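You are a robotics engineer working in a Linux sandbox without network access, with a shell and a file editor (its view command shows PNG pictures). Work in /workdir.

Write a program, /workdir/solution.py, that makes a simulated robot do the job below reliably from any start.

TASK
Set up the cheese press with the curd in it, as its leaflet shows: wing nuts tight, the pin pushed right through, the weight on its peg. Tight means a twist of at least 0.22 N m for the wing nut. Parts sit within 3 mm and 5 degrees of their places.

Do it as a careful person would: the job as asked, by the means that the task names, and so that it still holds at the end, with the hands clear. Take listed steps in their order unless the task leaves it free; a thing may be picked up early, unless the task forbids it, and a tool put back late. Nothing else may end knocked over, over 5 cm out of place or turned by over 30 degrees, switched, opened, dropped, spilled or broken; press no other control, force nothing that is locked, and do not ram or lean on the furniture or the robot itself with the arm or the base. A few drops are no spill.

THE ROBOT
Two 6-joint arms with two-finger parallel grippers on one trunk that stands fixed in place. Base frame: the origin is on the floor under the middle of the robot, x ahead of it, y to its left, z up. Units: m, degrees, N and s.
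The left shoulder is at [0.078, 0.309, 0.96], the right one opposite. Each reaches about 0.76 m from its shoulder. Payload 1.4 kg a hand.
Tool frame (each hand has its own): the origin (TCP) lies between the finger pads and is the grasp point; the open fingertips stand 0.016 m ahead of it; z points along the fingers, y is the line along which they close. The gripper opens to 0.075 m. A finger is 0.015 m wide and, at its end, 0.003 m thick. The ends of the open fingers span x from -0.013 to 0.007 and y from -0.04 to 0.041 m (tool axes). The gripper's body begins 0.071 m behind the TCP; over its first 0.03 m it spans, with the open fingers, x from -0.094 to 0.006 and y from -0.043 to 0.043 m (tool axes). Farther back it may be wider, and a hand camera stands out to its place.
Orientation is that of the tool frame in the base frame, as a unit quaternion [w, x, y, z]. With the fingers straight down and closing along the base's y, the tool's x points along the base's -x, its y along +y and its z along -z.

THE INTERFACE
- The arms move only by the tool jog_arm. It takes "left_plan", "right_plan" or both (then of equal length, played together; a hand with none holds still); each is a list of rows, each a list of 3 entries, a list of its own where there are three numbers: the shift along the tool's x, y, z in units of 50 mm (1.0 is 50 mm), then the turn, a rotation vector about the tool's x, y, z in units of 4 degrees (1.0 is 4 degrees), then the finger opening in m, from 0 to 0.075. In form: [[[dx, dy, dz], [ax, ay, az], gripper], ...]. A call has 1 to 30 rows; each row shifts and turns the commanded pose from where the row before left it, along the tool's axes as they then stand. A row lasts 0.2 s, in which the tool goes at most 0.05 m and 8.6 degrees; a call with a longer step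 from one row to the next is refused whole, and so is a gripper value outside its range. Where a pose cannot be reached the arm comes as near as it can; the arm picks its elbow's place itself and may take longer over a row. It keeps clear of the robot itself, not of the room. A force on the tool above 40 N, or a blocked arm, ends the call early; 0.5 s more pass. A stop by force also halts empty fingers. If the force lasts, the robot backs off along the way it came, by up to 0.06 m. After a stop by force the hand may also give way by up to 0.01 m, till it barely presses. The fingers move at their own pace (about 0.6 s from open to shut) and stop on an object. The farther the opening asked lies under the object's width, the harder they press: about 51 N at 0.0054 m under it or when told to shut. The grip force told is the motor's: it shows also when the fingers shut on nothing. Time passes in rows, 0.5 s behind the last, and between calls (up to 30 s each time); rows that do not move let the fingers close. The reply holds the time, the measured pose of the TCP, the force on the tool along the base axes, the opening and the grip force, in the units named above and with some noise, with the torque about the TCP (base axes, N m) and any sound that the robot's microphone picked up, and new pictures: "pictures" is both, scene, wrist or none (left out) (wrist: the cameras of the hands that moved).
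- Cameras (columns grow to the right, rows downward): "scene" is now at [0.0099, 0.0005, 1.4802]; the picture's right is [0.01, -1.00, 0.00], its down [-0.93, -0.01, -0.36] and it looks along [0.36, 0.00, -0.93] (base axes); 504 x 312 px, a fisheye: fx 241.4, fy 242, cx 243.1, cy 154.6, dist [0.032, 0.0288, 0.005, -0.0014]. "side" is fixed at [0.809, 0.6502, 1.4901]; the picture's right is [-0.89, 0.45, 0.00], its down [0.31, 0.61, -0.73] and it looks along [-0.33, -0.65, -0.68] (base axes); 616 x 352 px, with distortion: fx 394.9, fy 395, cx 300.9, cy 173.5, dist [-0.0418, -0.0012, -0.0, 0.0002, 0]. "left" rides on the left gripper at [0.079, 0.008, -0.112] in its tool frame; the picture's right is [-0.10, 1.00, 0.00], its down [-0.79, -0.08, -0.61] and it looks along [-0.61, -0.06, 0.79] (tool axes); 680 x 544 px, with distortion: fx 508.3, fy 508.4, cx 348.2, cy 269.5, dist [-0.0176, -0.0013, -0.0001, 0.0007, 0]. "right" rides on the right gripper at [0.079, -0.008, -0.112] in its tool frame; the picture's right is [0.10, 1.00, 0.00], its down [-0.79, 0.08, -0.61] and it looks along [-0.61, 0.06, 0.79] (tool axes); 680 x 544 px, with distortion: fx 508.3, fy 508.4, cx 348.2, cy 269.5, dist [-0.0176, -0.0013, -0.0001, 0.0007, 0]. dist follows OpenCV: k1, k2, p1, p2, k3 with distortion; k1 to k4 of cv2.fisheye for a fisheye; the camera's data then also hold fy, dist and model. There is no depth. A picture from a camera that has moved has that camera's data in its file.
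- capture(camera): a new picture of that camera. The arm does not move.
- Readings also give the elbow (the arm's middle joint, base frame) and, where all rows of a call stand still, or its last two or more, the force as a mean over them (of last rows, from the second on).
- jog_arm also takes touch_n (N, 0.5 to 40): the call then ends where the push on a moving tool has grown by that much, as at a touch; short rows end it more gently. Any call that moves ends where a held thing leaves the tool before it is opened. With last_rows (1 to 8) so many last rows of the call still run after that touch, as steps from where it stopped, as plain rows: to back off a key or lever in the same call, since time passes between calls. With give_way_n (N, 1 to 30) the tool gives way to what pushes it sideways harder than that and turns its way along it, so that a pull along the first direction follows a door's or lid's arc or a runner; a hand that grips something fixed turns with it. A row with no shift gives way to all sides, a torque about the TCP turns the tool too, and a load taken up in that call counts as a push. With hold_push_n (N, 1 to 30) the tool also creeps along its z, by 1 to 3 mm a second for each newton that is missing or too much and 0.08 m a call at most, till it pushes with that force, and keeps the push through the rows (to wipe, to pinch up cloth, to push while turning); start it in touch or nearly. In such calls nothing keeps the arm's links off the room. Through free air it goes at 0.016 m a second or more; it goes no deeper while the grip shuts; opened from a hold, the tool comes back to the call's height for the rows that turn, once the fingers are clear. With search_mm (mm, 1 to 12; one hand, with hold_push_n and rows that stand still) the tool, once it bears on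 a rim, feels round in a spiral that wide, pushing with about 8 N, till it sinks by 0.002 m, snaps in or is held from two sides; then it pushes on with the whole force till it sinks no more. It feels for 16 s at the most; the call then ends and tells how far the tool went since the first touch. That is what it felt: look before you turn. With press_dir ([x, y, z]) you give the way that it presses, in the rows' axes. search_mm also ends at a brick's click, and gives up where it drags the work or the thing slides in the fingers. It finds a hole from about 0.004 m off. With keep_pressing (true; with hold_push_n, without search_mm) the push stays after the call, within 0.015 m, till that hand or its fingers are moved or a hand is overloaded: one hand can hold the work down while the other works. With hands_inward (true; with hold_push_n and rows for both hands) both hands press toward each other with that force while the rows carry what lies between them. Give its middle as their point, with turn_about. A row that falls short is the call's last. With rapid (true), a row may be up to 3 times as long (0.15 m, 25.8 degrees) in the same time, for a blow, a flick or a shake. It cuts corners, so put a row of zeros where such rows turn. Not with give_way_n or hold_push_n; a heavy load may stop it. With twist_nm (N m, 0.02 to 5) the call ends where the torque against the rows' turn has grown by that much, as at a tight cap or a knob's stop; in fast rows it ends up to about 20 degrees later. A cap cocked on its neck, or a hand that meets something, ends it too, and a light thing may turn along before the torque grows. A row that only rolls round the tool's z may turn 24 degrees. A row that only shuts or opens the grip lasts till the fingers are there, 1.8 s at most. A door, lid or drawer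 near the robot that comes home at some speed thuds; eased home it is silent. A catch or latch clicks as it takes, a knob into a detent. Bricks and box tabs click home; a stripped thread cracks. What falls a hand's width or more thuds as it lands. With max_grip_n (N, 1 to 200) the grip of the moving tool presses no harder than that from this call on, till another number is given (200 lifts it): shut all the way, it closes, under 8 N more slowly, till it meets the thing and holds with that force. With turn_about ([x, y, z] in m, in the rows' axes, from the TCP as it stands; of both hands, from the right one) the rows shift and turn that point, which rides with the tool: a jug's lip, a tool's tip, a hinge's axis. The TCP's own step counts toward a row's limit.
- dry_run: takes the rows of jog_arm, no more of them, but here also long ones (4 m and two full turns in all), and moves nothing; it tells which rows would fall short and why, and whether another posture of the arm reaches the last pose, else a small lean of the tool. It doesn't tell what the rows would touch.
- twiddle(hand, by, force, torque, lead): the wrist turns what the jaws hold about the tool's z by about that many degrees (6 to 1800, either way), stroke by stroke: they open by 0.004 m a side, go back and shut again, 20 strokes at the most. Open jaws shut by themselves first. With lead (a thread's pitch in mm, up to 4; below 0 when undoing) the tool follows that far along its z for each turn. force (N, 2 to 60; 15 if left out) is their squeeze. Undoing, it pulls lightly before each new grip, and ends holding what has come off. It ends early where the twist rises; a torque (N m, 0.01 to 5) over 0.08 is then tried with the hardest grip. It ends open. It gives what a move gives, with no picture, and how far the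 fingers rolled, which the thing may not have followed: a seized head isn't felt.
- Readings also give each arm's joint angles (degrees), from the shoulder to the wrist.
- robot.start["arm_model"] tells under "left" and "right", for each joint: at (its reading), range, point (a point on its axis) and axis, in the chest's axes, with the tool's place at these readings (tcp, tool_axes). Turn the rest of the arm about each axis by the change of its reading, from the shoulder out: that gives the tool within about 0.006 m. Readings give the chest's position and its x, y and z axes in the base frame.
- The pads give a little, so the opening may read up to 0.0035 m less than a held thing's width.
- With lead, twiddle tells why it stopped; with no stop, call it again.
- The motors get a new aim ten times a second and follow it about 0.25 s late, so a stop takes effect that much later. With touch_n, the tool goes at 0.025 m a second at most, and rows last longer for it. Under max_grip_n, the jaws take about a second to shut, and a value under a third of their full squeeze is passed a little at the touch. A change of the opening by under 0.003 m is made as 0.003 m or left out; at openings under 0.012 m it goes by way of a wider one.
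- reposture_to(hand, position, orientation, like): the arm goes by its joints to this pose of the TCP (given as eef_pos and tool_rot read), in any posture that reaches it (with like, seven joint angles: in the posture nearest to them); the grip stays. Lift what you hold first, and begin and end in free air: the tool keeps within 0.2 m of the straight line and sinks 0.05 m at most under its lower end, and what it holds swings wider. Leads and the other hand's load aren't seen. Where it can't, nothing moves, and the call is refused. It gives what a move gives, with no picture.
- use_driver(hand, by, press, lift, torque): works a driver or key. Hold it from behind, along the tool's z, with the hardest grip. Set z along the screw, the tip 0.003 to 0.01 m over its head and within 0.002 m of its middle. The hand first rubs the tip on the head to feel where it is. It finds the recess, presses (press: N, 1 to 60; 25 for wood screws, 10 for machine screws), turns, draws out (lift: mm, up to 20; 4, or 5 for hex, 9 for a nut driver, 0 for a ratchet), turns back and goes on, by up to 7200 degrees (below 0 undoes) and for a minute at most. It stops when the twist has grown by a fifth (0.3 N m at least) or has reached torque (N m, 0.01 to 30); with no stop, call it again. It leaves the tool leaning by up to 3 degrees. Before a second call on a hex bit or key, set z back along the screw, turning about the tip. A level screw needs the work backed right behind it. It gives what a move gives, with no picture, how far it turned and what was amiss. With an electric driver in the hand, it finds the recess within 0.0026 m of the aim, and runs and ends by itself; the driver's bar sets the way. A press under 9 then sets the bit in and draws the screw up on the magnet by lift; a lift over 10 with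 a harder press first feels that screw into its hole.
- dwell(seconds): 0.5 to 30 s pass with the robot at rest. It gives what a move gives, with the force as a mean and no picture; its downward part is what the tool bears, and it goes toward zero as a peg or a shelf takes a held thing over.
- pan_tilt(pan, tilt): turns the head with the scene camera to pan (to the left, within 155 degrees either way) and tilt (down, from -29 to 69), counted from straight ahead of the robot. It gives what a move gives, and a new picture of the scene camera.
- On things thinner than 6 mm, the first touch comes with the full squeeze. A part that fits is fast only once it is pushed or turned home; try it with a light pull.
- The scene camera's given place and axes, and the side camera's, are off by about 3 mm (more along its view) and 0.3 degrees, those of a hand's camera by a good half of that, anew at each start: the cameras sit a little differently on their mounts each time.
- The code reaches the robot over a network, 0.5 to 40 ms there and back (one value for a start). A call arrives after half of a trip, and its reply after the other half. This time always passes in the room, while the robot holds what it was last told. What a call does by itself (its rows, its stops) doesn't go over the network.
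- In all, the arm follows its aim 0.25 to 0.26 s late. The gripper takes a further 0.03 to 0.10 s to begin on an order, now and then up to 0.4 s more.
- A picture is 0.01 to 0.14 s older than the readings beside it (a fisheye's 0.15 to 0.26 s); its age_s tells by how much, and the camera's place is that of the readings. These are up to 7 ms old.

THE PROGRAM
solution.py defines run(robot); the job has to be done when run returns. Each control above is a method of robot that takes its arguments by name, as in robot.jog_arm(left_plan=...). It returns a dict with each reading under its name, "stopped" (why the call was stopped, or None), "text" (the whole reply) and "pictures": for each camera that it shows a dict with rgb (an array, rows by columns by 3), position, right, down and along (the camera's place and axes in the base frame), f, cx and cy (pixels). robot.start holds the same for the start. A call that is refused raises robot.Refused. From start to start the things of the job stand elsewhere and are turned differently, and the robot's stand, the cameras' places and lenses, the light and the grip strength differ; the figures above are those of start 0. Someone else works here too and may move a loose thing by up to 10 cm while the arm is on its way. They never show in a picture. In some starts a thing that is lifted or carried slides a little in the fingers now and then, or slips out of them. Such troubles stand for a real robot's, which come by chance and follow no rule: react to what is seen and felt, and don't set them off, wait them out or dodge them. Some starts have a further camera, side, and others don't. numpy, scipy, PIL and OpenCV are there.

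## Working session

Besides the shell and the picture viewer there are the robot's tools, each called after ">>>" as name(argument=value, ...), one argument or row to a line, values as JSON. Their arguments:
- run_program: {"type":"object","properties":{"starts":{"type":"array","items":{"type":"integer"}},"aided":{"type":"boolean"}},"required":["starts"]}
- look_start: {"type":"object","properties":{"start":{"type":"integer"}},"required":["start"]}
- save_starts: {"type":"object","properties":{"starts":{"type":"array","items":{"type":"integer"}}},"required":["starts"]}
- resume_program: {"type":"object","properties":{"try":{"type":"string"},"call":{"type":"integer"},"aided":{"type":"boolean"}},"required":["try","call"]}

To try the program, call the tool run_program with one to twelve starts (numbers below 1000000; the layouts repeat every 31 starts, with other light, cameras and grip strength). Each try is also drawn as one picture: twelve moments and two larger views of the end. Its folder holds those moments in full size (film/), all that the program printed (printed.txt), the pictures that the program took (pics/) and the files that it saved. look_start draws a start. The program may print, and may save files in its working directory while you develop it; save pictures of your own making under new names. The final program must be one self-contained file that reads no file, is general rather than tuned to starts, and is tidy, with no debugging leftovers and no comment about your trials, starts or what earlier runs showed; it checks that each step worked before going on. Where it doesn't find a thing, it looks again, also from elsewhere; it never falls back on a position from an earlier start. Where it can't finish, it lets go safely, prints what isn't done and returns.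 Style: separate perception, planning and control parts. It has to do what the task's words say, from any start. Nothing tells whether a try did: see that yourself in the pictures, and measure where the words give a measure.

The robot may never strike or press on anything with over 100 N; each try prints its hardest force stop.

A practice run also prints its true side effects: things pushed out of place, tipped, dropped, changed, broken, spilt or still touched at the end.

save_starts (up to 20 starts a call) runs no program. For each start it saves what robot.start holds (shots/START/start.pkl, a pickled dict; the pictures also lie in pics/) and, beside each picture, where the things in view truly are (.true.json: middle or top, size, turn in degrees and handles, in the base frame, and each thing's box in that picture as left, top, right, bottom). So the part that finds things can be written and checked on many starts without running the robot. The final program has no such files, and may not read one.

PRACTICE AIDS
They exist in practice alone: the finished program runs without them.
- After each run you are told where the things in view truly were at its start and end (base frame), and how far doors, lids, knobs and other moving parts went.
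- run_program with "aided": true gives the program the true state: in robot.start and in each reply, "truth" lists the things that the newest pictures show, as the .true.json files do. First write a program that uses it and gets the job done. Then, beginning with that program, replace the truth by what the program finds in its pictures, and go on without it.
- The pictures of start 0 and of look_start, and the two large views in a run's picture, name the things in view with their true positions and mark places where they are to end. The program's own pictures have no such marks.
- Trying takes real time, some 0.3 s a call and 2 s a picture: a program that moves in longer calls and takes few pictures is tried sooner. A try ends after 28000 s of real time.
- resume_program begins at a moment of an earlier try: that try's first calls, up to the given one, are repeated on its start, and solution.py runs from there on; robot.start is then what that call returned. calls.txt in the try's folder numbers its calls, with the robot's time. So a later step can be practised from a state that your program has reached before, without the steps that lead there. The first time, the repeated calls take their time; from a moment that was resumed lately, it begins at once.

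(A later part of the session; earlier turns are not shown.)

```bash
cd /workdir; cat src/52_moves.py
```

```text
class Pinch:
    """A way to take a part, in millimetres: where, along which line the fingers close, how wide it
    is there, and how far the fingertips pass that place. The hand may come from any side of that
    line. A skewed pinch comes turned about the part's length, and rolls the part straight."""

    def __init__(self, point, closing, width, bite, cost=0, margin=9, skew=0, exact=True):
        self.point, self.width, self.cost, self.exact = np.array(point) * MM, width * MM, cost, exact
        self.opening = min(WIDE_OPEN, (width + 2 * margin) * MM)
        self.closing = unit(closing)
        first = unit(np.cross(closing, X if abs(closing[2]) else Z))
        ways = rotation(self.closing * np.arange(0, 360, 15)[:, None] * DEG) @ first
        axes = np.array([np.c_[np.cross(y, z), y, z] for y in both(self.closing) for z in ways])
        self.holds = pose_of(axes, self.point + axes[..., 2] * (bite * MM - FINGERTIP))
        self.takes = turn(X * skew * DEG, self.point) @ self.holds

    @functools.cache
    def clear_of(self, shape):
        """Which of the takes bring the open hand round the part without touching it."""
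        probes = hand_probes(self.opening)
        gaps = [shape.distance(carry(self.takes, probes - Z * back)).min(axis=1) for back in np.linspace(0, BACK, 4)]
        return np.flatnonzero(np.min(gaps, axis=0) > 2 * MM)


def skewed(point, closing, width, bite, cost=3, margin=9, skews=(-38, -20, 20, 38)):
    return [Pinch(point, closing, width, bite, cost + abs(skew) / 10, margin, skew, False) for skew in skews]


def peg_pinches(cost):
    return [Pinch((LEVER_PEG, 0, 31), rotation(Z * yaw * DEG) @ X, 8, 6, cost + abs(yaw) / 40, exact=False)
            for yaw in (0, -30, 30, -60, 60, 90)]


PINCHES = {
    "base": [Pinch((0, 0, z), Y, 8, 13, z / 12, 12) for z in (60, 80, 95, 110)],
    "dish": [Pinch((0, 48.7, 13), Y, 3, 6, margin=6), *skewed((0, 48.7, 14), Y, 3, 5, 3, 8, (-15, -25, -35, -45))],
    "mould": [Pinch((0, 0, 38), Y, 67, 10), Pinch((31.7, 0, 44), X, 4, 8, 4)],
    "curd": [Pinch((0, 0, 32), Y, 54, 5), Pinch((0, 0, 20), Y, 54, 8, 4, exact=False)],
    "follower": [Pinch((0, 0, 21), Y, 28, 6), Pinch((0, 0, 7), Y, 58, 4, 4, 7, exact=False)],
    "pillar": [Pinch((0, 0, 72), Y, 26, 9), Pinch((0, 0, 55), Y, 26, 8, 1, 6), Pinch((0, 0, 82), Y, 26, 5, 2, 6)],
    "bridge": [Pinch((x, 0, 10), Y, 38, 6, abs(x + 5) / 30) for x in (-45, -5, 25, -70, 65)]
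    + [Pinch((PIVOT[0], 0, 48), Y, 31, 10, 1), Pinch((10, 0, 8), Z, 16, 8, 2, exact=False)]
    + [Pinch((PIVOT[0], y, 48), X, 22, 8, 2) for y in both(11.5)],
    "nut": [Pinch((0, 0, 7), rotation(Z * yaw * DEG) @ Y, 17, 4.5, abs(yaw) / 20) for yaw in (0, -25, 25)]
    + [Pinch((0, 0, 13), X, 37, 5, 4, exact=False), Pinch((0, 0, 5.5), Z, 11, 5, 3, 6, exact=False),
       Pinch((0, 0, 8), Y, 17, 3, 3, 5, exact=False)],
    "plunger": [Pinch((0, 0, 51), Y, 22, 6.5), Pinch((0, 0, 51), Y, 22, 4.5, 1.5, 5),
                Pinch((0, 0, 28), Y, 14, 4, 3, 6, exact=False)],
    "lever": [Pinch((x, 0, 13), Y, 14, 8, abs(x - 10) / 40) for x in (-30, 10, 50, 80)]
    + [Pinch((x, 0, 11), Z, 22, 4.5, 2 + abs(x) / 40, exact=False) for x in (0, -40, 40, -90, 75)]
    + [Pinch((x, 0, 13), Y, 14, 8, 4, exact=False) for x in (-70, -100)] + peg_pinches(4)
    + [pinch for x in (0, -80, 70) for pinch in skewed((x, 0, 14), Y, 14, 5, 3 + abs(x) / 40)
       + skewed((x, 0, 11), Z, 22, 2, 3 + abs(x) / 40)],
    "pin": [Pinch((0, 0, 12), Y, 16, 5.5), Pinch((0, 0, 12), X, 18.6, 5.5, 0.5), Pinch((0, 0, 12), X, 18.6, 4, 2, 5),
            Pinch((0, 0, -9.5), Z, 55, 3, 4, 7, exact=False)],
    "weight": [Pinch((0, 0, 16), Y, 44, 9), Pinch((0, 0, 16), Y, 44, 8, 1.5, 5)],
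}
NUT_PINCHES = [PINCHES["nut"][0], Pinch((0, 0, 13), X, 37, 5, 2)]
LEVELLING_PINCHES = peg_pinches(0) + [Pinch((x, 0, 13), Y, 14, 7, 1.5) for x in (55, 78)]
SQUEEZE = {"base": 20, "mould": 13, "curd": 4.8, "weight": 45}
BURDEN = {"weight": 3.2, "curd": 0.9, "dish": 1, "bridge": 1, "mould": 0.6, "lever": 0.5}
STAGE_RESTS = {"pillar": [-Z, X], "plunger": [X - 0.08 * Z], "nut": [-Z, Y]}
BACK = 0.045
FIRM_TWIST = 0.26
WRIGGLE = 15 * DEG
ON_THREAD = spread_of([0.3, 0.3, 1], [0.5, 0.5, 12])


class Seat:
    """Where a part belongs on another, in millimetres.

    The part comes from the way and is this deep in its fit when it sits; one stroke takes it in by its
    entry. A snug fit has none, and is felt for. The foci are what has to meet the fit. A drop is a
    height from which the part may be let go.
    """

    def __init__(self, kind, host, place, depth, entry=0, foci=((0, 0, 0),), way=Z, drops=(0,)):
        self.kind, self.host, self.way, self.depth = kind, host, way, depth * MM
        self.snug, self.entry = not entry, (entry or 0.7) * MM
        self.pose = pose_of(rotation(align(Z, way)), np.array(place) * MM)
        self.foci, self.drops = np.array(foci) * MM, np.array(drops) * MM
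        self.turns = symmetries("dish" if kind in ROUND + ("nut", "pin") else kind)
        self.thing = None


def seats():
    """The leaflet's steps in their order."""
    bridge, nut, lever = BRIDGE_TOP - 16, BRIDGE_TOP + THREAD, np.subtract(PIVOT, LEVER_HOLE)
    return [Seat("dish", "base", (PRESS_AXIS, 0, DECK), 7, 7.5),
            Seat("mould", "dish", (0, 0, 4), 4, 4.5),
            Seat("curd", "mould", (0, 0, 3), 49, 27, drops=(22, 26, 30)),
            Seat("follower", "mould", (0, 0, 43), 9, 9.5),
            *[Seat("pillar", "base", (x, 0, DECK), ROD_TOP - DECK) for x in RODS],
            Seat("bridge", "base", (PRESS_AXIS, 0, bridge), ROD_TOP - bridge, foci=grid(both(ROD_SPAN), [0], [0])),
            *[Seat("nut", "base", (x, 0, nut), ROD_TOP - nut) for x in RODS],
            Seat("plunger", "bridge", (0, 0, -19), 35),
            Seat("lever", "bridge", (lever[0], 0, lever[1]), 22, foci=[(LEVER_HOLE[0], 0, 0)]),
            Seat("pin", "bridge", (PIVOT[0], -15.5, PIVOT[1]), 37, foci=[(0, 0, -37)], way=-Y),
            Seat("weight", "lever", (LEVER_PEG, 0, 22), 16)]


def tool_costs(space, stations, gap):
    """How awkward each run of tool poses is; infinite where it is out of reach or blocked.

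    The first two poses of a run are checked for room, with the fingers this far apart.
    """
    costs = np.full(stations.shape[:-3], np.inf)
    index = np.nonzero(stations[..., 0, 2, 2] < 0.15)
    joints = space.chain.solve(stations[index])
    spare = space.chain.spare(joints).min(axis=1)
    radius = norm((stations[index][:, 0, :3, 3] - space.chain.foot)[:, :2])
    keep = (spare > 3 * DEG) & (radius > 0.2) & (np.abs(joints[:, 0, 0]) < 85 * DEG)
    index, joints, spare = tuple(i[keep] for i in index), joints[keep], spare[keep]
    room = space.room(joints[:, 0], hand_probes(gap))
    room[room > 3 * MM] = np.minimum(room[room > 3 * MM], space.room(joints[room > 3 * MM, 1], hand_probes(gap)))
    tilt = angle_between(stations[index][:, 0, :3, 2], -Z)
    costs[index] = (np.interp(spare / DEG, [3, 10, 25], [4, 1, 0]) + (tilt / (50 * DEG)) ** 2
                    + ((joints[:, 0, 4] - 90 * DEG) / (45 * DEG)) ** 2 + (joints[:, 0, 5] / (140 * DEG)) ** 2
                    + np.where(room > 3 * MM, np.interp(room / MM, [3, 7, 15], [5, 2, 0]), np.inf))
    return costs


def pick_costs(space, poses, takes, opening):
    """A table by take and by pose of the part."""
    tools = poses @ takes[:, None]
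    return tool_costs(space, np.stack([tools, tools @ shift(-Z * BACK), shift(Z * BACK) @ tools], axis=2), opening)


def place_costs(space, goals, holds, width, stroke):
    """A table by hold and by goal; the part comes in over the stroke."""
    tools = goals @ holds[:, None]
    stations = np.stack([tools, shift(stroke) @ tools, tools @ shift(-Z * 0.035)], axis=2)
    return tool_costs(space, stations, min(WIDE_OPEN, width + 0.01))


class Goal:
    """The poses in which a part may be put down, what each costs, and the stroke that leads there."""

    def __init__(self, poses, stroke, costs=0, exact=False):
        self.poses, self.stroke, self.costs, self.exact = poses, stroke, costs, exact

    def table(self, space, holds, width):
        return place_costs(space, self.poses, holds, width, self.stroke) + self.costs


def goal_of(seat, host_pose):
    way = spin(host_pose, seat.way)
    poses = shift(way * seat.drops[:, None])[:, None] @ host_pose @ seat.pose @ seat.turns
    return Goal(poses.reshape(-1, 4, 4), way * (seat.depth + 0.015 - seat.drops[0]),
                np.repeat(seat.drops / 0.008, len(seat.turns)), exact=True)


class Docking:
    """A held part on its way into its seat; its lift is how far it still has to go."""

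    def __init__(self, space, thing, host, seat, width):
        self.thing, self.host, self.seat = thing, host, seat
        goal = goal_of(seat, host.pose())
        costs = goal.table(space, inverse(thing.local())[None], width)[0]
        if costs.min() == np.inf:
            raise Trouble(f"the {thing.kind} does not reach its place as it is held")
        drop, turned = divmod(np.argmin(costs), len(seat.turns))
        self.home, self.drop, self.eyes = seat.pose @ seat.turns[turned], seat.drops[drop], [thing.parent]

    def way(self):
        """The direction out of the seat."""
        return spin(self.host.pose(), self.seat.way)

    def pose(self, lift):
        return self.host.pose() @ shift(self.seat.way * lift) @ self.home

    def tool(self, lift):
        return self.pose(lift) @ inverse(self.thing.local())

    def errors(self, postures):
        """The part's lift, how far it is off to the side, and its tilt."""
        pose = inverse(self.host.pose()) @ self.thing.pose(postures)
        offsets = carry(pose, self.seat.foci) - carry(self.home, self.seat.foci)
        lifts = offsets @ self.seat.way
        return lifts.mean(), norm(offsets - np.outer(lifts, self.seat.way)).max(), angle_between(pose[:3, 2], self.home[:3, 2])

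    def settle(self, postures):
        """The part is let go: it stays where it is held, but straight and down on its seat."""
        offset = carry(inverse(self.host.pose()) @ self.thing.pose(postures), self.seat.foci).mean(axis=0)
        offset -= carry(self.home, self.seat.foci).mean(axis=0)
        offset -= self.seat.way * (offset @ self.seat.way)
        spread = ON_THREAD if self.thing.kind == "nut" else spread_of([1.2, 1.2, 0.7], 0.7)
        self.thing.assume(shift(offset * 0.5) @ self.home, spread, self.host)

    def sights(self, others):
        """Places just off the part and off the others, where they are about to meet."""
        bodies = [[(self.thing.shape, self.pose(self.seat.depth))], [(t.shape, t.pose()) for t in others]]
        found = []
        for own, facing in (bodies, bodies[::-1]):
            points = np.vstack([carry(pose, shape.skin[:, 0] + 0.003 * shape.skin[:, 1]) for shape, pose in own])
            foci = carry(self.pose(self.seat.depth), self.seat.foci)
            gaps = np.min([shape.distance(carry(inverse(pose), points)) for shape, pose in facing], axis=0)
            found.append(points[np.argsort(gaps + 0.3 * norm(points[:, None] - foci).min(axis=1))[:80:2]])
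        return np.vstack(found)


class Take:
    """A hand's pinch on a part: the tool's pose in the part's axes as it comes, and as it holds."""

    def __init__(self, cost, hand=None, pinch=None, take=None, hold=None):
        self.cost, self.hand, self.pinch, self.take, self.hold = cost, hand, pinch, take, hold

    def attach(self, thing, tool, gap):
        """The fingers have shut on the part: they centre it, turn it to their pads, and squash the curd."""
        pose = inverse(tool) @ thing.pose()
        pose = turn(align(spin(pose @ self.hold, Y), Y), carry(pose, self.take[:3, 3])) @ pose
        pose = shift(-Y * carry(pose, self.hold[:3, 3])[1]) @ pose
        if thing.kind == "curd":
            pose = pose @ turn(align(Y, self.hold[:3, 1]))
        thing.assume(pose, spread_of([2.5, 1, 2.5], [1.5, 5, 2]), self.hand, inverse(pose)[:3, 3])
        thing.shape = squashed_curd(gap) if thing.kind == "curd" else thing.shape


class Mover:
    """Chooses the hand and the pinch that bring a part to a goal, by way of the table if need be."""

    def __init__(self, scene, postures, thing):
        self.scene, self.postures, self.thing, self.kind = scene, postures, thing, thing.kind
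        self.turns, self.placings = symmetries(thing.kind), {}

    def placing(self, hand, pinch, goal, rows):
        """For these holds of a pinch, the cost of the best way to the goal."""
        costs = self.placings.setdefault((hand, pinch, goal), np.full(len(pinch.holds), np.nan))
        new = rows[np.isnan(costs[rows])]
        if len(new):
            space = Space(self.scene, hand, self.postures, [self.thing], self.scene.press())
            costs[new] = goal.table(space, pinch.holds[new], pinch.width).min(axis=1)
        return pinch.cost + costs[rows]

    def takes(self, poses, goal):
        """For each pose of the part, the best take that brings it to the goal."""
        best, turned = [Take(np.inf)] * len(poses), (poses[:, None] @ self.turns).reshape(-1, 4, 4)
        for pinch, hand in itertools.product(PINCHES[self.kind], HANDS):
            if pinch.cost >= max(take.cost for take in best) or goal.exact and not pinch.exact:
                continue
            rows = pinch.clear_of(SHAPES[self.kind])
            if goal.exact:
                rows = rows[self.placing(hand, pinch, goal, rows) < np.inf]
            space = Space(self.scene, hand, self.postures, [self.thing], self.scene.things)
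            costs = pick_costs(space, turned, pinch.takes[rows], pinch.opening)
            rows, costs = (table[costs.min(axis=1) < np.inf] for table in (rows, costs))
            costs = (costs + self.placing(hand, pinch, goal, rows)[:, None]).reshape(-1, len(poses), len(self.turns))
            for i in np.flatnonzero(costs.min(axis=(0, 2), initial=np.inf) < [take.cost for take in best]):
                row, column = divmod(np.argmin(costs[:, i]), len(self.turns))
                best[i] = Take(costs[:, i].min(), hand, pinch, *(self.turns[column] @ tools[rows[row]]
                                                                 for tools in (pinch.takes, pinch.holds)))
        return best

    def stages(self, count):
        """Poses of the part on free and level places within reach."""
        scene, rng, found = self.scene, self.scene.rng, []
        space = Space(scene, "left", self.postures, [self.thing, *scene.all("board")])
        rests = [resting(self.kind, down) for down in STAGE_RESTS.get(self.kind, RESTS[self.kind][:1])]
        for place in rng.permutation(scene.cells(0.012)):
            if not 0.27 < min(norm(place - limb.chain.foot[:2]) for limb in scene.limbs.values()) < 0.56:
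                continue
            pose = shift([*place, scene.ground(place[None])[0]]) @ turn(Z * rng.uniform(0, 2 * np.pi))
            pose = pose @ rests[rng.integers(len(rests))]
            points = carry(pose, SHAPES[self.kind].sparse)
            rim = (points[:, None, :2] + grid(*[both(0.012)] * 2)).reshape(-1, 2)
            if rim[:, 0].min() > scene.table.near + 0.03 and np.ptp(scene.ground(rim)) == 0:
                points[:, 2] = np.maximum(points[:, 2], TABLE_TOP + 0.03)
                if space.distance(points).min() > 0.029 and scene.ground(rim)[0] < TABLE_TOP + 0.02:
                    found.append(pose)
            if len(found) == count:
                break
        if not found:
            raise Trouble(f"there is no room to put the {self.kind} down")
        return np.array(found)

    def staging(self, onward=None):
        """The goal of putting the part down: anywhere, or where it can be taken on to a further goal."""
        poses = self.stages(400 if onward and onward.exact and self.kind not in ROUND else 60)
        costs = np.array([take.cost + 3 for take in self.takes(poses, onward)]) if onward else np.zeros(len(poses))
        best, turns = np.argsort(costs)[:30 if self.kind in ROUND else 150], self.turns[::2 if self.kind in ROUND else 1]
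        return Goal((poses[best, None] @ turns).reshape(-1, 4, 4), Z * 0.03, np.repeat(costs[best], len(turns)))

    def plan(self, goal):
        """The first take, and the goal to which it goes: the given one, or a stage on the way there."""
        plans = []
        for good_enough in (11, 40, np.inf):
            goal = self.staging(goal) if plans else goal
            plans.append((self.takes(self.thing.pose()[None], goal)[0], goal))
            if min(take.cost for take, _ in plans) < good_enough:
                return min(plans, key=lambda plan: plan[0].cost)
        raise Trouble(f"no hand can take the {self.kind}")


class Turning:
    """Strokes that screw a nut down, from what each hold costs at each yaw of the nut on the base."""

    STEP, STEPS = 10 * DEG, 36

    def __init__(self, scene, postures, seat):
        down = scene.all("base")[0].pose() @ seat.pose @ shift(-Z * THREAD * MM)
        poses, self.takes = down @ turn(-Z * self.STEP * np.arange(self.STEPS)[:, None]), []
        for hand, pinch in itertools.product(HANDS, NUT_PINCHES):
            holds = pinch.holds[(pinch.holds[:, 2, 2] < -0.45) & (pinch.holds[:, :3, 1] @ pinch.closing > 0)]
            tools = poses @ holds[:, None]
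            costs = tool_costs(Space(scene, hand, postures, [seat.thing], scene.press()),
                               np.stack([tools, tools @ shift(-Z * (BACK + 0.015))], axis=2), pinch.opening)
            self.takes += [Take(row + pinch.cost, hand, pinch, hold, hold) for row, hold in zip(costs, holds)]

    def take(self, nut):
        """The take that begins the next stroke, and the angle from there to the stroke's end."""
        options = []
        for take, flip in itertools.product(self.takes, symmetries("nut")):
            first, past = divmod(-np.arctan2(*(nut.local() @ flip)[1::-1, 0]), self.STEP)
            worst = np.maximum.accumulate(np.roll(take.cost, -int(first))[:self.STEPS // 2 + 2])[2:]
            angles = self.STEP * (2 + np.arange(len(worst))) - past
            best = np.argmin((worst + 8) / angles)
            options.append((Take((worst[best] + 8) / angles[best], take.hand, take.pinch, *[flip @ take.hold] * 2),
                            angles[best]))
        take, angle = min(options, key=lambda option: option[0].cost)
        if take.cost == np.inf:
            raise Trouble("no hand can turn the nut")
        return take, angle


def rod_tops(base):
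    return carry(base, np.array([(x, 0, ROD_TOP) for x in RODS]) * MM)


class Drag:
    """Pulls at a rod that bring the base to where the hands can turn the nuts."""

    GYRATION = 0.13

    def __init__(self, scene, base):
        self.scene, self.base = scene, base
        rim = base.shape.edges[:, 0]
        self.rim = thinned(rim[rim[:, 2] < 5 * MM], 0.015) + Z * 0.002
        self.arms = np.array([limb.chain.foot[:2] for limb in scene.limbs.values()])

    def costs(self, poses):
        """How poorly the base stands at each pose: its rods far from the arms, a foot at the table's edge."""
        reach = norm(rod_tops(poses)[..., None, :2] - self.arms).min(axis=-1)
        return (np.sum(np.maximum(reach - 0.42, 0) ** 2, axis=-1) / 0.03 ** 2
                + (np.maximum(0.008 - self.footing(poses), 0) / 0.002) ** 2)

    def footing(self, poses):
        """How far the nearest foot is from the table's edge."""
        return carry(poses, FEET * MM)[..., 0].min(axis=-1) - self.scene.table.near

    def gaps(self, poses, things):
        points = carry(poses, self.rim)
        gaps = [t.shape.distance(carry(inverse(t.pose()), points + Z * up)) for t in things for up in (0, 0.014)]
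        return np.min(gaps + [self.scene.room_distance(points + Z * 0.03)], axis=(0, -1))

    def pulls(self, pose, things):
        """For both rods and many directions: rod, shift and the base's pose after each step of the pull."""
        rods, angles = grid(np.array(RODS) * MM, np.arange(0, 360, 12) * DEG).T
        ways, poses = np.c_[np.cos(angles), np.sin(angles), 0 * rods], np.tile(pose, (len(rods), 1, 1))
        least, step, found = min(0.008, self.gaps(pose, things) - 0.5 * MM), 0.01, []
        for count in range(1, 25):
            arms = np.cross(Z, poses[:, :3, 0] * rods[:, None])
            swing = np.sum(arms * ways, axis=1) * step / (self.GYRATION ** 2 + rods ** 2)
            poses = shift(ways * step - arms * swing[:, None]) @ turn(Z * swing[:, None], poses[:, :3, 3]) @ poses
            free = (self.gaps(poses, things) > least) & (self.footing(poses) > min(0.014, self.footing(pose)))
            rods, ways, poses = rods[free], ways[free], poses[free]
            found += [(rod, way * step * count, after) for rod, way, after in zip(rods, ways, poses) if count > 1]
            if not free.any():
                break
        return found

    def grasp(self, postures, rod, way, after):
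        """The best take of a rod for a pull."""
        best, about = Take(np.inf), shift(X * rod) @ symmetries("dish")
        for hand, pinch in itertools.product(HANDS, PINCHES["base"]):
            spaces = [Space(self.scene, hand, postures, without, [self.base]) for without in ([], [self.base])]
            spaces[1].bodies.append((self.base.shape, after, spaces[1].nearer))
            costs = pinch.cost + pick_costs(spaces[0], self.base.pose() @ about, pinch.takes, pinch.opening)
            rows, columns = np.nonzero(costs < min(best.cost, 30))
            takes = about[columns] @ pinch.takes[rows]
            costs = costs[rows, columns] + pick_costs(spaces[1], (shift(way) @ self.base.pose())[None], takes,
                                                      pinch.opening)[:, 0]
            if costs.size and costs.min() < best.cost:
                best = Take(costs.min(), hand, pinch, *[takes[np.argmin(costs)]] * 2)
        return best

    def plan(self, things):
        """Pulls worth making, the best first, looking one pull ahead."""
        now, pulls = self.costs(self.base.pose()), self.pulls(self.base.pose(), things)
        if now < 1 or not pulls:
            return []
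        costs = self.costs(np.array([after for *_, after in pulls])) + [3 * norm(way) for _, way, _ in pulls]
        if costs.min() > 1.5:
            for i in {*np.argsort(costs)[:6], *self.scene.rng.permutation(len(pulls))[:14]}:
                ahead = [after for *_, after in self.pulls(pulls[i][2], things)] + [pulls[i][2]]
                costs[i] = min(costs[i], self.costs(np.array(ahead)).min() + 1 + 0.02 * costs[i])
        return [pulls[i] for i in np.argsort(costs)[:30] if costs[i] < now - 0.5]
```

```bash
cd /workdir; cat src/70_rig.py
```

```text
# ======================================================================================
# Control
# ======================================================================================

class Friction:
    """By how much each joint's command has to pass its aim: a droop, and a lead the way it is heading."""

    def __init__(self):
        self.value = np.array([[0, -0.2, -0.2, 0, 0, 0], [0.43, 1.1, 1.05, 0.8, 0.82, 0.88]]).T * DEG
        self.doubt = np.tile(np.diag([0.3, 0.2]) ** 2, (6, 1, 1))

    def wander(self, share):
        self.doubt += min(share, 1) * np.diag([0.2, 0.07]) ** 2

    def learn(self, heading, lag, noise):
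        """Takes in what the joints lag behind after a move, or after a hum without heading; noise is in degrees."""
        self.wander(0.08)
        rows = np.c_[np.abs(heading) if heading.any() else np.ones(6), heading]
        spread = (self.doubt @ rows[..., None])[..., 0]
        gain = spread / (np.sum(spread * rows, axis=1) + noise ** 2)[:, None]
        self.value += gain * np.clip(lag, -1.5 * DEG, 1.5 * DEG)[:, None]
        self.doubt -= gain[:, :, None] * spread[:, None]

    def droop(self):
        return self.value[:, 0]

    def lead(self):
        return self.value[:, 1].clip(0.15 * DEG, 2.2 * DEG)


class Stroke:
    """The last stretch to a pose of the tool.

    Friction lets a joint that hardly moves stop anywhere. So the hand turns a little while its foci
    go straight along the way: then every joint keeps moving, and the stroke ends alike each time.
    """

    LEAST = np.array([0.6, 1.4, 1.4, 1.1, 1.1, 1.1]) * DEG
    TURNS = grid(*[np.linspace(-4, 4, 13) * DEG] * 3)

    def __init__(self, chain, tool, way, foci, length):
        self.way, self.focus, self.length, self.turn = way, foci.mean(axis=0), length, self.TURNS
        last, first, farthest = (chain.solve(self.before(tool, length * count)) for count in range(3))
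        aside = norm(np.cross(np.cross(self.TURNS[:, None], spin(tool, foci - self.focus)), way)).max(axis=1)
        moves = np.minimum(np.abs(last - first), np.sign(last - first) * (first - farthest))
        costs = (np.sum(np.clip(1 - moves / self.LEAST, 0, 1.3) ** 2, axis=1) + (aside / 0.003) ** 2
                 + (norm(self.TURNS) / (14 * DEG)) ** 2 + 9 * (chain.spare(farthest) < 2 * DEG))
        self.turn = self.TURNS[np.argmin(np.nan_to_num(costs, nan=np.inf))]

    def before(self, tool, distance):
        """The tool's pose that far before the end."""
        return shift(-self.way * distance) @ turn(-self.turn * distance / self.length, carry(tool, self.focus)) @ tool


class Arm:
    """Turns wanted joint angles into rows.

    Friction keeps each joint behind its command, so the command leads by that much. A sway rocks the
    joints to and fro, which lets a part find its own way along a fit.
    """

    STIFFNESS = np.array([80, 80, 80, 10, 10, 10.0])
    ROCK = np.array([1, 1, -1, 1, 1, 1])
    HUM = np.array([2.7, 2.4, -2.2, -2.7, 2.8, 2.7])

    def __init__(self, start, hand):
        self.hand, self.limb, self.friction = hand, Limb(start, hand), Friction()
        self.chain, self.reckoned = self.limb.chain, self.limb.reckoned
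        self.heading, self.play = np.zeros(6), np.zeros(6)
        self.opening, self.burden, self.posture = WIDE_OPEN, 0, None
        self.note(start)
        self.rest_command()

    def note(self, reading):
        read = self.reckoned.solve(read_tool(reading, self.hand))
        told = np.array(reading[self.hand + "_joint angles"])[Chain.JOINTS] * DEG
        read = read if np.abs(read - told).max() < DEG else told
        last, self.gap = self.posture, reading[self.hand + "_finger_gap"]
        self.posture = Posture(self.limb, read, self.play, self.gap)
        if last:
            self.posture.error.value = last.error.value * np.exp(-effort(last.read, read) / 1.5)
            self.friction.wander(effort(last.read, read))

    def rest_command(self):
        """After a stop the robot's command is where the arm stands."""
        self.command = self.posture.read.copy()
        self.command_pose = self.reckoned.tool(self.command)

    def joints(self):
        return self.posture.joints()

    def tool(self):
        return self.posture.pose()

    def reaching(self, tools):
        joints = self.chain.solve(tools)
        if np.min(self.chain.spare(joints)) < 0.5 * DEG:
            raise Trouble(f"the {self.hand} arm does not reach")
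        return joints

    def line(self, first, last, step):
        """Postures a step apart on the hand's straight way from one pose to another."""
        length = max(norm((last - first)[:3, 3]), 0.1 * norm(rotation_vector(last @ inverse(first))))
        return self.reaching(between(first, last, np.linspace(0, 1, int(length / step) + 2)[1:]))

    def exerting(self, joints, force, at, torque=(0, 0, 0)):
        """The extra lead with which the arm exerts a force at a point, and a torque."""
        return self.chain.screws(joints).T @ np.r_[force, np.cross(at, force) + torque] / self.STIFFNESS

    def command_for(self, joints, heading):
        """The command that brings the joints to these true angles, each heading this way or standing."""
        self.heading, self.play = heading, np.where(heading, heading, self.play)
        self.aim = joints - self.limb.bend(joints - self.joints() + self.posture.read, self.play) - self.posture.error.value
        return (self.aim + self.friction.droop() + self.friction.lead() * heading
                + self.exerting(joints, Z * self.burden, self.chain.tool(joints)[:3, 3]))

    def rows_to(self, command, least=1):
        """Rows from the present command to a new one."""
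        command, count = command.clip(*(self.chain.limits + [0.01, -0.01]).T), least
        while True:
            poses = self.reckoned.tool(np.linspace(self.command, command, count + 1))
            poses[0] = self.command_pose
            steps = inverse(poses[:-1]) @ poses[1:]
            shifts, turns = steps[:, :3, 3], rotation_vector(steps)
            size = max(norm(shifts).max() / 0.048, norm(turns).max() / (8.3 * DEG))
            if size <= 1:
                break
            count = max(count + 1, int(count * size))
        self.command, self.command_pose = command, poses[-1]
        return [[(s / 0.05).tolist(), (t / (4 * DEG)).tolist(), self.opening] for s, t in zip(shifts, turns)]

    def glide_rows(self, path, extras=None):
        """Rows through true joint angles; extras are added to the lead."""
        rows, reached = [], self.joints()
        for joints, extra in zip(path, np.zeros(len(path)) if extras is None else extras):
            moving = np.abs(joints - reached) > 0.08 * DEG
            rows += self.rows_to(self.command_for(joints, np.sign(joints - reached) * moving) + extra)
            reached = np.where(moving, joints, reached)
        return rows + self.still(1)

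    def stroke_rows(self, first, last):
        """Rows that bring the joints to rest at one posture and then, all together, to another."""
        heading = np.sign(last - first)
        rows = self.glide_rows([first]) + self.rows_to(self.command_for(first, heading))
        return rows + self.rows_to(self.command_for(last, heading), 3) + self.still(2)

    def centres(self, tools, forces=0, focus=(0, 0, 0)):
        """The commands about which the arm hums to be at these poses and to exert forces at a point of the hand."""
        self.play, forces = np.zeros(6), np.broadcast_to(forces, (len(tools), 3))
        return np.array([self.command_for(joints, np.zeros(6)) + self.exerting(joints, force, carry(tool, np.array(focus)))
                         for joints, tool, force in zip(self.reaching(tools), tools, forces)])

    def hum_rows(self, centres, sizes):
        shakes = np.outer(sizes * (-1) ** np.arange(len(sizes)), self.HUM * self.friction.lead())
        return [row for command in (*(centres + shakes), centres[-1]) for row in self.rows_to(command)]

    def sway_rows(self, path, sizes, extra=0):
        """Rows that rock about each posture of the path in turn, by so many times the lead."""
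        rows, self.play = [], np.zeros(6)
        for beat, (joints, size) in enumerate(zip(path, sizes)):
            rock = (-1) ** beat * size * self.ROCK * self.friction.lead()
            rows += self.rows_to(self.command_for(joints, np.zeros(6)) + extra + rock) + self.still(1)
        return rows + self.rows_to(self.command_for(path[-1], np.zeros(6)) + extra)

    def scrub_rows(self, joints, heading, focus, way, push, sideways):
        """Rows that keep pushing along the way while a sideways force of these sizes goes round."""
        across = unit(np.cross(way, Z if abs(way[2]) < 0.7 else X))
        forces = push * way + sideways[:, None] * (rotation(way * np.arange(len(sideways))[:, None] * 60 * DEG) @ across)
        command = self.command_for(joints, heading * [0, 1, 1, 0, 0, 0])
        return [row for force in forces for row in self.rows_to(command + self.exerting(joints, force, focus))]

    def learn(self, noise):
        """To be called after a move through free air."""
        self.friction.learn(self.heading, self.aim - self.posture.read, noise)

    def still(self, count):
        return [[[0, 0, 0], [0, 0, 0], self.opening]] * count


class Rig:
    """The robot's calls, with the latest readings kept in the arms."""

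    def __init__(self, robot):
        self.robot, self.reading = robot, robot.start
        self.arms = {hand: Arm(robot.start, hand) for hand in HANDS}
        self.lenses = {hand: Lens(robot.start["pictures"][hand]) for hand in HANDS}

    def postures(self):
        return {hand: arm.posture for hand, arm in self.arms.items()}

    def note(self, reading):
        self.reading = reading
        for arm in self.arms.values():
            arm.note(reading)

    def send(self, plans, may_stop=False, **options):
        """Plays the rows of one arm, or of both together; False if the robot ended them early."""
        count = max(map(len, plans.values()))
        plans = {arm: rows + arm.still(count - len(rows)) for arm, rows in plans.items()}
        for first in range(0, count, 30):
            self.note(self.robot.jog_arm(**{arm.hand + "_plan": rows[first:first + 30] for arm, rows in plans.items()},
                                         pictures="none", **options))
            reason = self.reading["stopped"] or "out of reach" in self.reading["text"] and "out of reach"
            if reason:
                for arm in plans:
                    self.rest(arm)
                if not may_stop:
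                    raise Trouble(f"a move was stopped: {reason}")
                return False
        return True

    def rest(self, arm):
        """After a stop: makes the pose in which the arm stands the one that further rows start from."""
        arm.rest_command()
        x, y, z, w = Rotation.from_matrix(arm.command_pose[:3, :3]).as_quat()
        with contextlib.suppress(self.robot.Refused):
            self.note(self.robot.reposture_to(hand=arm.hand, position=arm.command_pose[:3, 3].tolist(),
                                              orientation=[w, x, y, z], like=np.insert(arm.command / DEG, 2, 0).tolist()))

    def hum(self, centres, size=1.0):
        """Plays a hum about each arm's commands, which fades at their end."""
        count = min(map(len, centres.values()))
        sizes = np.minimum(size, 0.45 + 0.11 * np.arange(count)[::-1])
        for beats in np.array_split(np.arange(count), 1 + (count - 1) // 26):
            self.send({arm: arm.hum_rows(commands[beats], sizes[beats]) for arm, commands in centres.items()})

    def ease(self, arm, first, last, step=0.002, size=1.0, **push):
        """A straight move that gives way to a light touch."""
        shares = np.r_[np.linspace(0, 1, len(arm.line(first, last, step)) + 1)[1:], np.ones(7)]
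        self.hum({arm: arm.centres(between(first, last, shares), **push)}, size)

    def settle(self, arm, tool):
        """A short and exact move through free air."""
        for _ in range(3):
            self.ease(arm, arm.tool(), tool, 0.003, 1.2)
            arm.learn(0.15)
            if norm((arm.tool() - tool)[:3, 3]) < MM:
                break

    def travel(self, arm, stops):
        """A long move through free air, which slows down at its end."""
        last = stops[-2] if len(stops) > 1 else arm.joints()
        ease = min(0.5, 0.04 / (effort(last, stops[-1]) + 1e-9))
        self.send({arm: arm.glide_rows([*stops[:-1], stops[-1] + (last - stops[-1]) * ease, stops[-1]])})
        arm.learn(0.5)

    def glide(self, arm, tool, step=0.008):
        """A straight move of the hand."""
        self.send({arm: arm.glide_rows(arm.line(arm.tool(), tool, step)) + arm.still(1)})

    def advance(self, arm, vector, step=0.005):
        self.glide(arm, shift(vector) @ arm.tool(), step)

    def stroke(self, arm, stroke, tool, short=0):
        """Makes the stroke to a pose, or rehearses it in free air, ending this far short of the pose."""
        ends = arm.reaching(np.array([stroke.before(tool, short + stroke.length), stroke.before(tool, short)]))
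        self.send({arm: arm.stroke_rows(*ends)})
        if short:
            arm.learn(0.1)

    def sway(self, arm, first, last, step=0.003, size=1.2):
        """A straight move that gives way to a light touch."""
        path = arm.line(first, last, step)
        self.send({arm: arm.sway_rows([*path, *path[[-1] * 3]], [size] * len(path) + [1, 0.8, 0.5])})

    def scrub(self, arm, tool, focus, way, push=2.5):
        """Rubs a part round on the rim that it has met, so that it slips into the fit."""
        self.send({arm: arm.scrub_rows(arm.reaching(tool), arm.heading, carry(tool, focus), way, push,
                                      np.linspace(0.9, 1.3, 12))})

    def wind(self, arm, start, axis, angles, **limit):
        """Turns the hand clockwise from a pose about an axis, following a thread; False if it is stopped."""
        centre, way = axis[:3, 3], -axis[:3, 2]
        turns = way * np.reshape(angles, (-1, 1))
        path = arm.reaching(shift(turns * PITCH * MM / (2 * np.pi)) @ turn(turns, centre) @ start)
        return self.send({arm: arm.glide_rows(path, [arm.exerting(q, way, centre) for q in path])}, True, **limit)

    def twist(self, arm):
        """The torque about the vertical that resists a clockwise turn."""
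        return self.reading[arm.hand + "_wrist_torque"][2]

    def grip(self, arm, opening, force=None):
        arm.opening = opening
        self.send({arm: arm.still(3)}, **({"max_grip_n": force} if force else {}))

    def relax(self, arm):
        """Stops pressing on what the hand touches."""
        self.send({arm: arm.rows_to(arm.command_for(arm.joints(), np.zeros(6)))})

    def look(self, hand):
        picture = self.robot.capture(camera=hand)["pictures"][hand]
        return View(picture, self.arms[hand].limb.camera, self.postures())

    def look_from_head(self, pan=0, tilt=62):
        self.note(self.robot.pan_tilt(pan=pan, tilt=tilt))
        self.note(self.robot.dwell(seconds=0.5))
        picture = self.robot.capture(camera="scene")["pictures"]["scene"]
        return View(picture, Frame(read_camera(picture), spread_of(4, 0.35)), self.postures())
```

```bash
cd /workdir; cat src/80_hands.py src/90_job.py
```

```text
class Hands:
    """What the two hands can do with the things of a scene."""

    PARK = np.array([-22, 4, 98, 75, 90, 0]) * DEG

    def __init__(self, robot):
        self.rig = Rig(robot)
        self.arms = self.rig.arms
        self.scene = Scene({hand: arm.limb for hand, arm in self.arms.items()})

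    def space(self, arm, **options):
        return Space(self.scene, arm.hand, self.rig.postures(), **options)

    def move(self, arm, joints, close=()):
        """Goes round what is in the way."""
        probes = hand_probes(max(arm.gap, arm.opening), self.scene.held(arm.hand))
        stops = self.space(arm, close=[*close, *self.nearby(arm, probes)]).route(arm.joints(), joints, probes)
        if stops is None:
            raise Trouble(f"the {arm.hand} arm finds no free way")
        self.rig.travel(arm, stops)

    def nearby(self, arm, probes):
        points = carry(arm.tool(), probes)
        return [thing for thing in self.scene.things if thing.parent not in HANDS
                and thing.shape.distance(carry(inverse(thing.pose()), points)).min() < 0.01]

    def park(self, *arms):
        for arm in arms or self.arms.values():
            if effort(arm.joints(), self.PARK) > 0.15:
                self.move(arm, self.PARK)

    # ---- Looking ----

    def look_round(self, count):
        """Pictures of the whole table from both hands, taken from above whatever may stand on it."""
        scene, views = self.scene, []
        cells = np.pad(scene.cells(0.03), ((0, 0), (0, 1)), constant_values=TABLE_TOP + 0.02)
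        middle = np.mean([board.middle()[1] for board in scene.all("board")])
        for hand, arm in self.arms.items():
            own = cells[((cells[:, 1] - middle) * arm.limb.side > -0.12) & (cells[:, 0] < 0.77)]
            for joints in survey_postures(self.space(arm), self.rig.lenses[hand], own, arm.joints(), count, scene.rng):
                self.move(arm, joints)
                views.append(self.rig.look(hand))
            self.park(arm)
        return views

    def watch(self, arm, points, eyes, distances, later=(), screens=()):
        """Takes the hand's camera to where it shows the points, across the way in which the eyes look."""
        postures = self.rig.postures()
        screens = [*screens, *postures[other_than(arm.hand)].bodies()]
        for joints in viewpoints(self.space(arm, later=later), self.rig.lenses[arm.hand], points, screens, eyes,
                                 self.scene.rng, distances)[:10]:
            if self.space(arm).route(arm.joints(), joints, hand_probes(WIDE_OPEN)):
                try:
                    self.move(arm, joints)
                    return True
                except Trouble:
                    self.park(arm)
        return False

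    def inspect(self, thing, radius):
        """Looks for a thing from two or three sides, within a radius of where it was."""
        middle, views = thing.middle(), []
        arm = min(self.arms.values(), key=lambda arm: norm(arm.chain.foot - middle))
        self.park(self.arms[other_than(arm.hand)])
        arm.opening = WIDE_OPEN
        points = np.vstack([carry(thing.pose(), at_most(thing.shape.sparse, 24)[0]),
                            middle + grid(*[both(radius / 2)] * 2, [0])])
        screens = [(t.shape, t.pose()) for t in self.scene.things if t is not thing and t.kind != "board"]
        far = 0.2 + 0.6 * (radius + thing.shape.reach)
        for count in range(3):
            if self.watch(arm, points, [view.pose()[:3, 3] for view in views], (far, far + 0.1), screens=screens):
                views.append(self.rig.look(arm.hand))
            if count and views and self.scene.locate(thing, views, radius):
                return True
        return False

    # ---- Taking and letting go ----

    def reach_for(self, arm, thing, take):
        """Brings the open fingers round a thing; False if it is no longer where it was."""
        def tool():
            return thing.pose() @ take.take

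        def seen():
            views = [self.rig.look(arm.hand)]
            self.scene.follow(views, [thing.parent, thing] if thing.parent else [thing])
            return self.scene.fit(thing, views) > 0.45 or self.scene.catch(thing, views) > 0.33

        def miss(short):
            return norm(carry(arm.tool(), stroke.focus) - carry(stroke.before(tool(), short), stroke.focus))

        if not self.scene.held(other_than(arm.hand)):
            self.park(self.arms[other_than(arm.hand)])
        arm.opening = take.pinch.opening
        self.move(arm, arm.reaching(tool() @ shift(-Z * BACK)), [thing])
        if not seen():
            return False
        thing.recentre()
        stroke = Stroke(arm.chain, tool(), tool()[:3, 2], grid([0], both(arm.opening / 2), [FINGERTIP]), 0.028)
        for allowed in np.linspace(2, 3.5, 6) * MM:
            self.rig.stroke(arm, stroke, tool(), stroke.length)
            if not seen():
                return False
            if miss(stroke.length) < allowed + MM:
                self.rig.stroke(arm, stroke, tool())
                if not seen() or miss(0) < allowed:
                    return True
                self.rig.glide(arm, stroke.before(tool(), BACK))
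        raise Trouble(f"the fingers do not get round the {thing.kind}")

    def pick(self, thing, take):
        """Takes a thing and lifts it; False if it is no longer where it was."""
        arm = self.arms[take.hand]
        if not self.reach_for(arm, thing, take):
            return False
        tool = arm.tool()
        self.rig.grip(arm, 0, SQUEEZE.get(thing.kind, 25))
        take.attach(thing, tool, arm.gap)
        arm.burden = BURDEN.get(thing.kind, 0)
        self.rig.advance(arm, Z * BACK, 0.008)
        if self.scene.catch(thing, [self.rig.look(arm.hand)], [thing]) < 0.3:
            raise Trouble(f"the {thing.kind} is not in the hand as it should be")
        return True

    def let_go(self, arm):
        """Eases the grip, opens the fingers a little and draws them back."""
        width, arm.burden = arm.gap, 0
        self.rig.relax(arm)
        for spare in (0.003, 0.006, 0.009, 0.016) if width > 0.04 else (0.016,):
            self.rig.grip(arm, min(WIDE_OPEN, width + spare))
        self.rig.advance(arm, -0.035 * arm.tool()[:3, 2], 0.007)

    def put_down(self, arm, stage):
        thing = self.scene.held(arm.hand)
        costs = stage.table(self.space(arm), inverse(thing.local())[None], arm.gap)[0]
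        pose = stage.poses[np.argmin(costs)]
        tool = shift(-Z * 0.002) @ pose @ inverse(thing.local())
        self.move(arm, arm.reaching(shift(Z * 0.035) @ tool), [thing])
        stroke = Stroke(arm.chain, tool, -Z, carry(thing.local(), thing.shape.middle)[None], 0.016)
        self.rig.stroke(arm, stroke, tool, stroke.length)
        self.scene.follow([self.rig.look(arm.hand)], [thing])
        self.rig.stroke(arm, stroke, shift(-Z * 0.002) @ pose @ inverse(thing.local()))
        thing.assume(pose, FREE)
        self.let_go(arm)

    # ---- Fitting parts ----

    def present(self, arm, seat):
        """Brings the held part in front of its seat, and the other hand's camera to see it there."""
        scene, thing, watcher = self.scene, self.scene.held(arm.hand), self.arms[other_than(arm.hand)]
        docking = Docking(self.space(arm, close=scene.press()), thing, scene.all(seat.host)[0], seat, arm.gap)
        self.move(arm, arm.reaching(docking.tool(seat.depth + 0.025)), scene.press())
        self.measure(docking, [arm.hand], 14)
        self.rig.glide(arm, docking.tool(seat.depth + 0.015))
        later = arm.chain.solve(np.array([docking.tool(docking.drop), docking.tool(docking.drop) @ shift(-Z * 0.035)]))
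        screens = [(t.shape, t.pose(self.rig.postures())) for t in scene.press() + [thing]]
        eye = arm.limb.camera.pose(self.rig.postures())[:3, 3]
        watcher.opening = WIDE_OPEN
        if self.watch(watcher, docking.sights(scene.press()), [eye], (0.22, 0.48), np.nan_to_num(later), screens):
            docking.eyes = HANDS
        self.measure(docking, docking.eyes, 14)
        return docking

    def measure(self, docking, hands=None, reach=8):
        """Looks how the held part stands to its seat."""
        scene, thing = self.scene, docking.thing
        views, things = [self.rig.look(hand) for hand in hands or docking.eyes], scene.press() + [thing]
        scene.follow(views, [*scene.all("base"), thing], things, (reach, reach // 2))
        for doubted in (*scene.all("base"), thing):
            if scene.fit(doubted, views) < 0.4 and scene.catch(doubted, views, things) < 0.22:
                raise Trouble(f"the {doubted.kind} is not where it should be")
        scene.follow(views, things, things, (3, 3))
        return docking.errors(self.rig.postures())

    def enter(self, arm, docking):
        """Lines the part up in front of its fit and makes the stroke that brings it in."""
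        seat = docking.seat
        inside = max(seat.depth - seat.entry, docking.drop - 0.5 * MM)
        stroke = Stroke(arm.chain, docking.tool(inside), -docking.way(), carry(docking.thing.local(), seat.foci),
                        seat.entry + 0.011)
        self.rig.stroke(arm, stroke, docking.tool(inside), seat.entry + 0.011)
        self.measure(docking)
        for allowed in np.linspace(1, 1.8, 4) * MM:
            self.rig.stroke(arm, stroke, docking.tool(inside), seat.entry + 0.007)
            if self.measure(docking)[1] < allowed:
                break
        self.rig.stroke(arm, stroke, docking.tool(inside))
        if seat.snug:
            self.rig.scrub(arm, docking.tool(inside), stroke.focus, stroke.way)

    def sink(self, arm, docking):
        """Works the part along its fit for as long as it goes; tells its lift and how far it is aside."""
        last, (lift, aside, _) = docking.seat.depth + 0.5 * MM, self.measure(docking)
        while docking.drop + 0.0015 < lift < last - MM and aside < 0.003:
            self.rig.sway(arm, docking.tool(lift), docking.tool(max(docking.drop - 0.003, lift - self.bite(docking, lift))),
                          0.004)
            last, (lift, aside, _) = lift, self.measure(docking)
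        return lift, aside

    @staticmethod
    def bite(docking, lift):
        """How far a part is pushed at once: only a little till it is surely in its fit."""
        return 0.06 if lift < docking.seat.depth - 0.004 else 0.007

    def insert(self, arm, docking):
        """Brings the part in, as far as it is to go before it is let go."""
        depth, end = docking.seat.depth, docking.drop
        for allowed in np.linspace(1.8, 3, 10) * MM:
            self.enter(arm, docking)
            lift, aside = self.sink(arm, docking)
            if lift < end + np.clip((depth - end) / 5, 0.002, 0.006) and aside < allowed:
                return
            self.rig.advance(arm, docking.way() * (depth + 0.012 - lift))
        raise Trouble(f"the {docking.thing.kind} does not go into its place")

    def leave(self, arm, docking):
        """Lets go of a part in its seat."""
        docking.settle(self.rig.postures())
        self.let_go(arm)

    def screw(self, nut, take, angle):
        """One stroke on a nut; True once it is down on the bridge and tight."""
        arm, rig = self.arms[take.hand], self.rig
        if not self.reach_for(arm, nut, take):
            raise Trouble("the nut is not on its rod")
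        rig.grip(arm, 0, 15)
        start, gap = arm.tool(), nut.local()[2, 3] - BRIDGE_TOP * MM
        axis = pose_of(nut.parent.pose()[:3, :3], nut.pose()[:3, 3])
        step = (7.4 if gap > MM else 3.5) * DEG
        tight = False
        if not rig.wind(arm, start, axis, np.linspace(0, angle, int(angle / step) + 2)[1:], twist_nm=0.2):
            tight = gap < 2 * MM and self.firm(arm, axis)
        turned = -rotation_vector(arm.tool() @ inverse(start))[2]
        turned = (turned + np.pi / 2) % (2 * np.pi) - np.pi / 2
        nut.assume(nut.local() @ shift(-Z * turned * PITCH * MM / (2 * np.pi)) @ turn(-Z * turned), ON_THREAD, nut.parent)
        self.scene.follow([rig.look(arm.hand)], [nut.parent, nut])
        self.let_go(arm)
        return tight

    def firm(self, arm, axis):
        """Goes on turning in small steps; True once the twist is well beyond what is asked for."""
        self.rig.grip(arm, 0, 200)
        start = arm.tool()
        for angle in np.arange(2, 20, 1.5) * DEG:
            if not self.rig.wind(arm, start, axis, angle):
                break
            if self.rig.twist(arm) > FIRM_TWIST:
                return True
        return False

    def drag(self, base, take, way):
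        arm = self.arms[take.hand]
        if not self.reach_for(arm, base, take):
            return
        self.rig.grip(arm, 0, SQUEEZE["base"])
        path = arm.line(arm.tool(), shift(way) @ arm.tool(), 0.008)
        extras = [arm.exerting(joints, 5 * unit(way), arm.chain.tool(joints)[:3, 3]) for joints in path]
        self.rig.send({arm: arm.glide_rows(path, extras) + arm.still(1)})
        self.let_go(arm)


# ======================================================================================
# The job
# ======================================================================================

class Job:
    """The leaflet's steps, each checked and tried again if it goes wrong."""

    def __init__(self, robot):
        self.hands, self.seats = Hands(robot), seats()
        self.rig, self.scene = self.hands.rig, self.hands.scene

    def survey(self):
        hands, scene = self.hands, self.scene
        scene.unseen_height = 0.16
        hands.park()
        head_view = self.rig.look_from_head()
        scene.learn_table(head_view)
        scene.learn_things(head_view, hands.look_round(8))
        scene.unseen_height = 0
        for thing in scene.things:
            thing.recentre()

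    def review(self):
        """Looks over the whole table again, for what has been missed, moved or dropped."""
        self.hands.park()
        self.scene.unseen_height = 0.12
        try:
            views = self.hands.look_round(7)
        finally:
            self.scene.unseen_height = 0
        self.scene.review(views)

    def find(self, kind, place):
        """The loose part of a kind that lies nearest to a place, seen from close by."""
        for _ in range(3):
            for thing in sorted(set(self.scene.all(kind)) & set(self.scene.loose()), key=lambda t: norm(t.middle() - place)):
                if self.hands.inspect(thing, 0.04) or self.hands.inspect(thing, 0.14):
                    return thing
                self.scene.things.remove(thing)
            self.review()
        raise Trouble(f"the {kind} is not to be seen")

    def bring_base(self):
        base, = self.scene.all("base")
        drag = Drag(self.scene, base)
        for _ in range(5):
            self.hands.park()
            for rod, way, after in drag.plan(self.scene.loose()):
                take = drag.grasp(self.rig.postures(), rod, way, after)
                if take.hand:
                    break
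            else:
                return
            self.hands.drag(base, take, way)
            base.assume(after, LEVEL)
            self.hands.inspect(base, 0.06)

    def fetch(self, seat):
        """Takes a part in a way in which it reaches its seat; tells the arm that holds it."""
        hands, scene = self.hands, self.scene
        host = scene.all(seat.host)[0]
        place = carry(host.pose(), seat.pose[:3, 3])
        for _ in range(6):
            thing = self.find(seat.kind, place)
            parked = {hand: Posture(arm.limb, hands.PARK, 0, WIDE_OPEN) for hand, arm in hands.arms.items()}
            take, stage = Mover(scene, parked, thing).plan(goal_of(seat, host.pose()))
            if hands.pick(thing, take):
                if not stage:
                    return hands.arms[take.hand]
                hands.put_down(hands.arms[take.hand], stage)
        raise Trouble(f"the {seat.kind} cannot be brought to its place")

    def tighten(self, seat):
        nut = seat.thing
        turning = Turning(self.scene, self.rig.postures(), nut.parent.pose(), seat, nut)
        for _ in range(24):
            if self.hands.screw(nut, *turning.take(nut)):
                return
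        raise Trouble("the nut does not get tight")

    def install(self, seat):
        arm = self.fetch(seat)
        docking = self.hands.present(arm, seat)
        self.hands.insert(arm, docking)
        self.hands.leave(arm, docking)
        seat.thing = docking.thing
        self.hands.park(self.hands.arms[other_than(arm.hand)])
        if seat.kind == "nut":
            self.tighten(seat)
```

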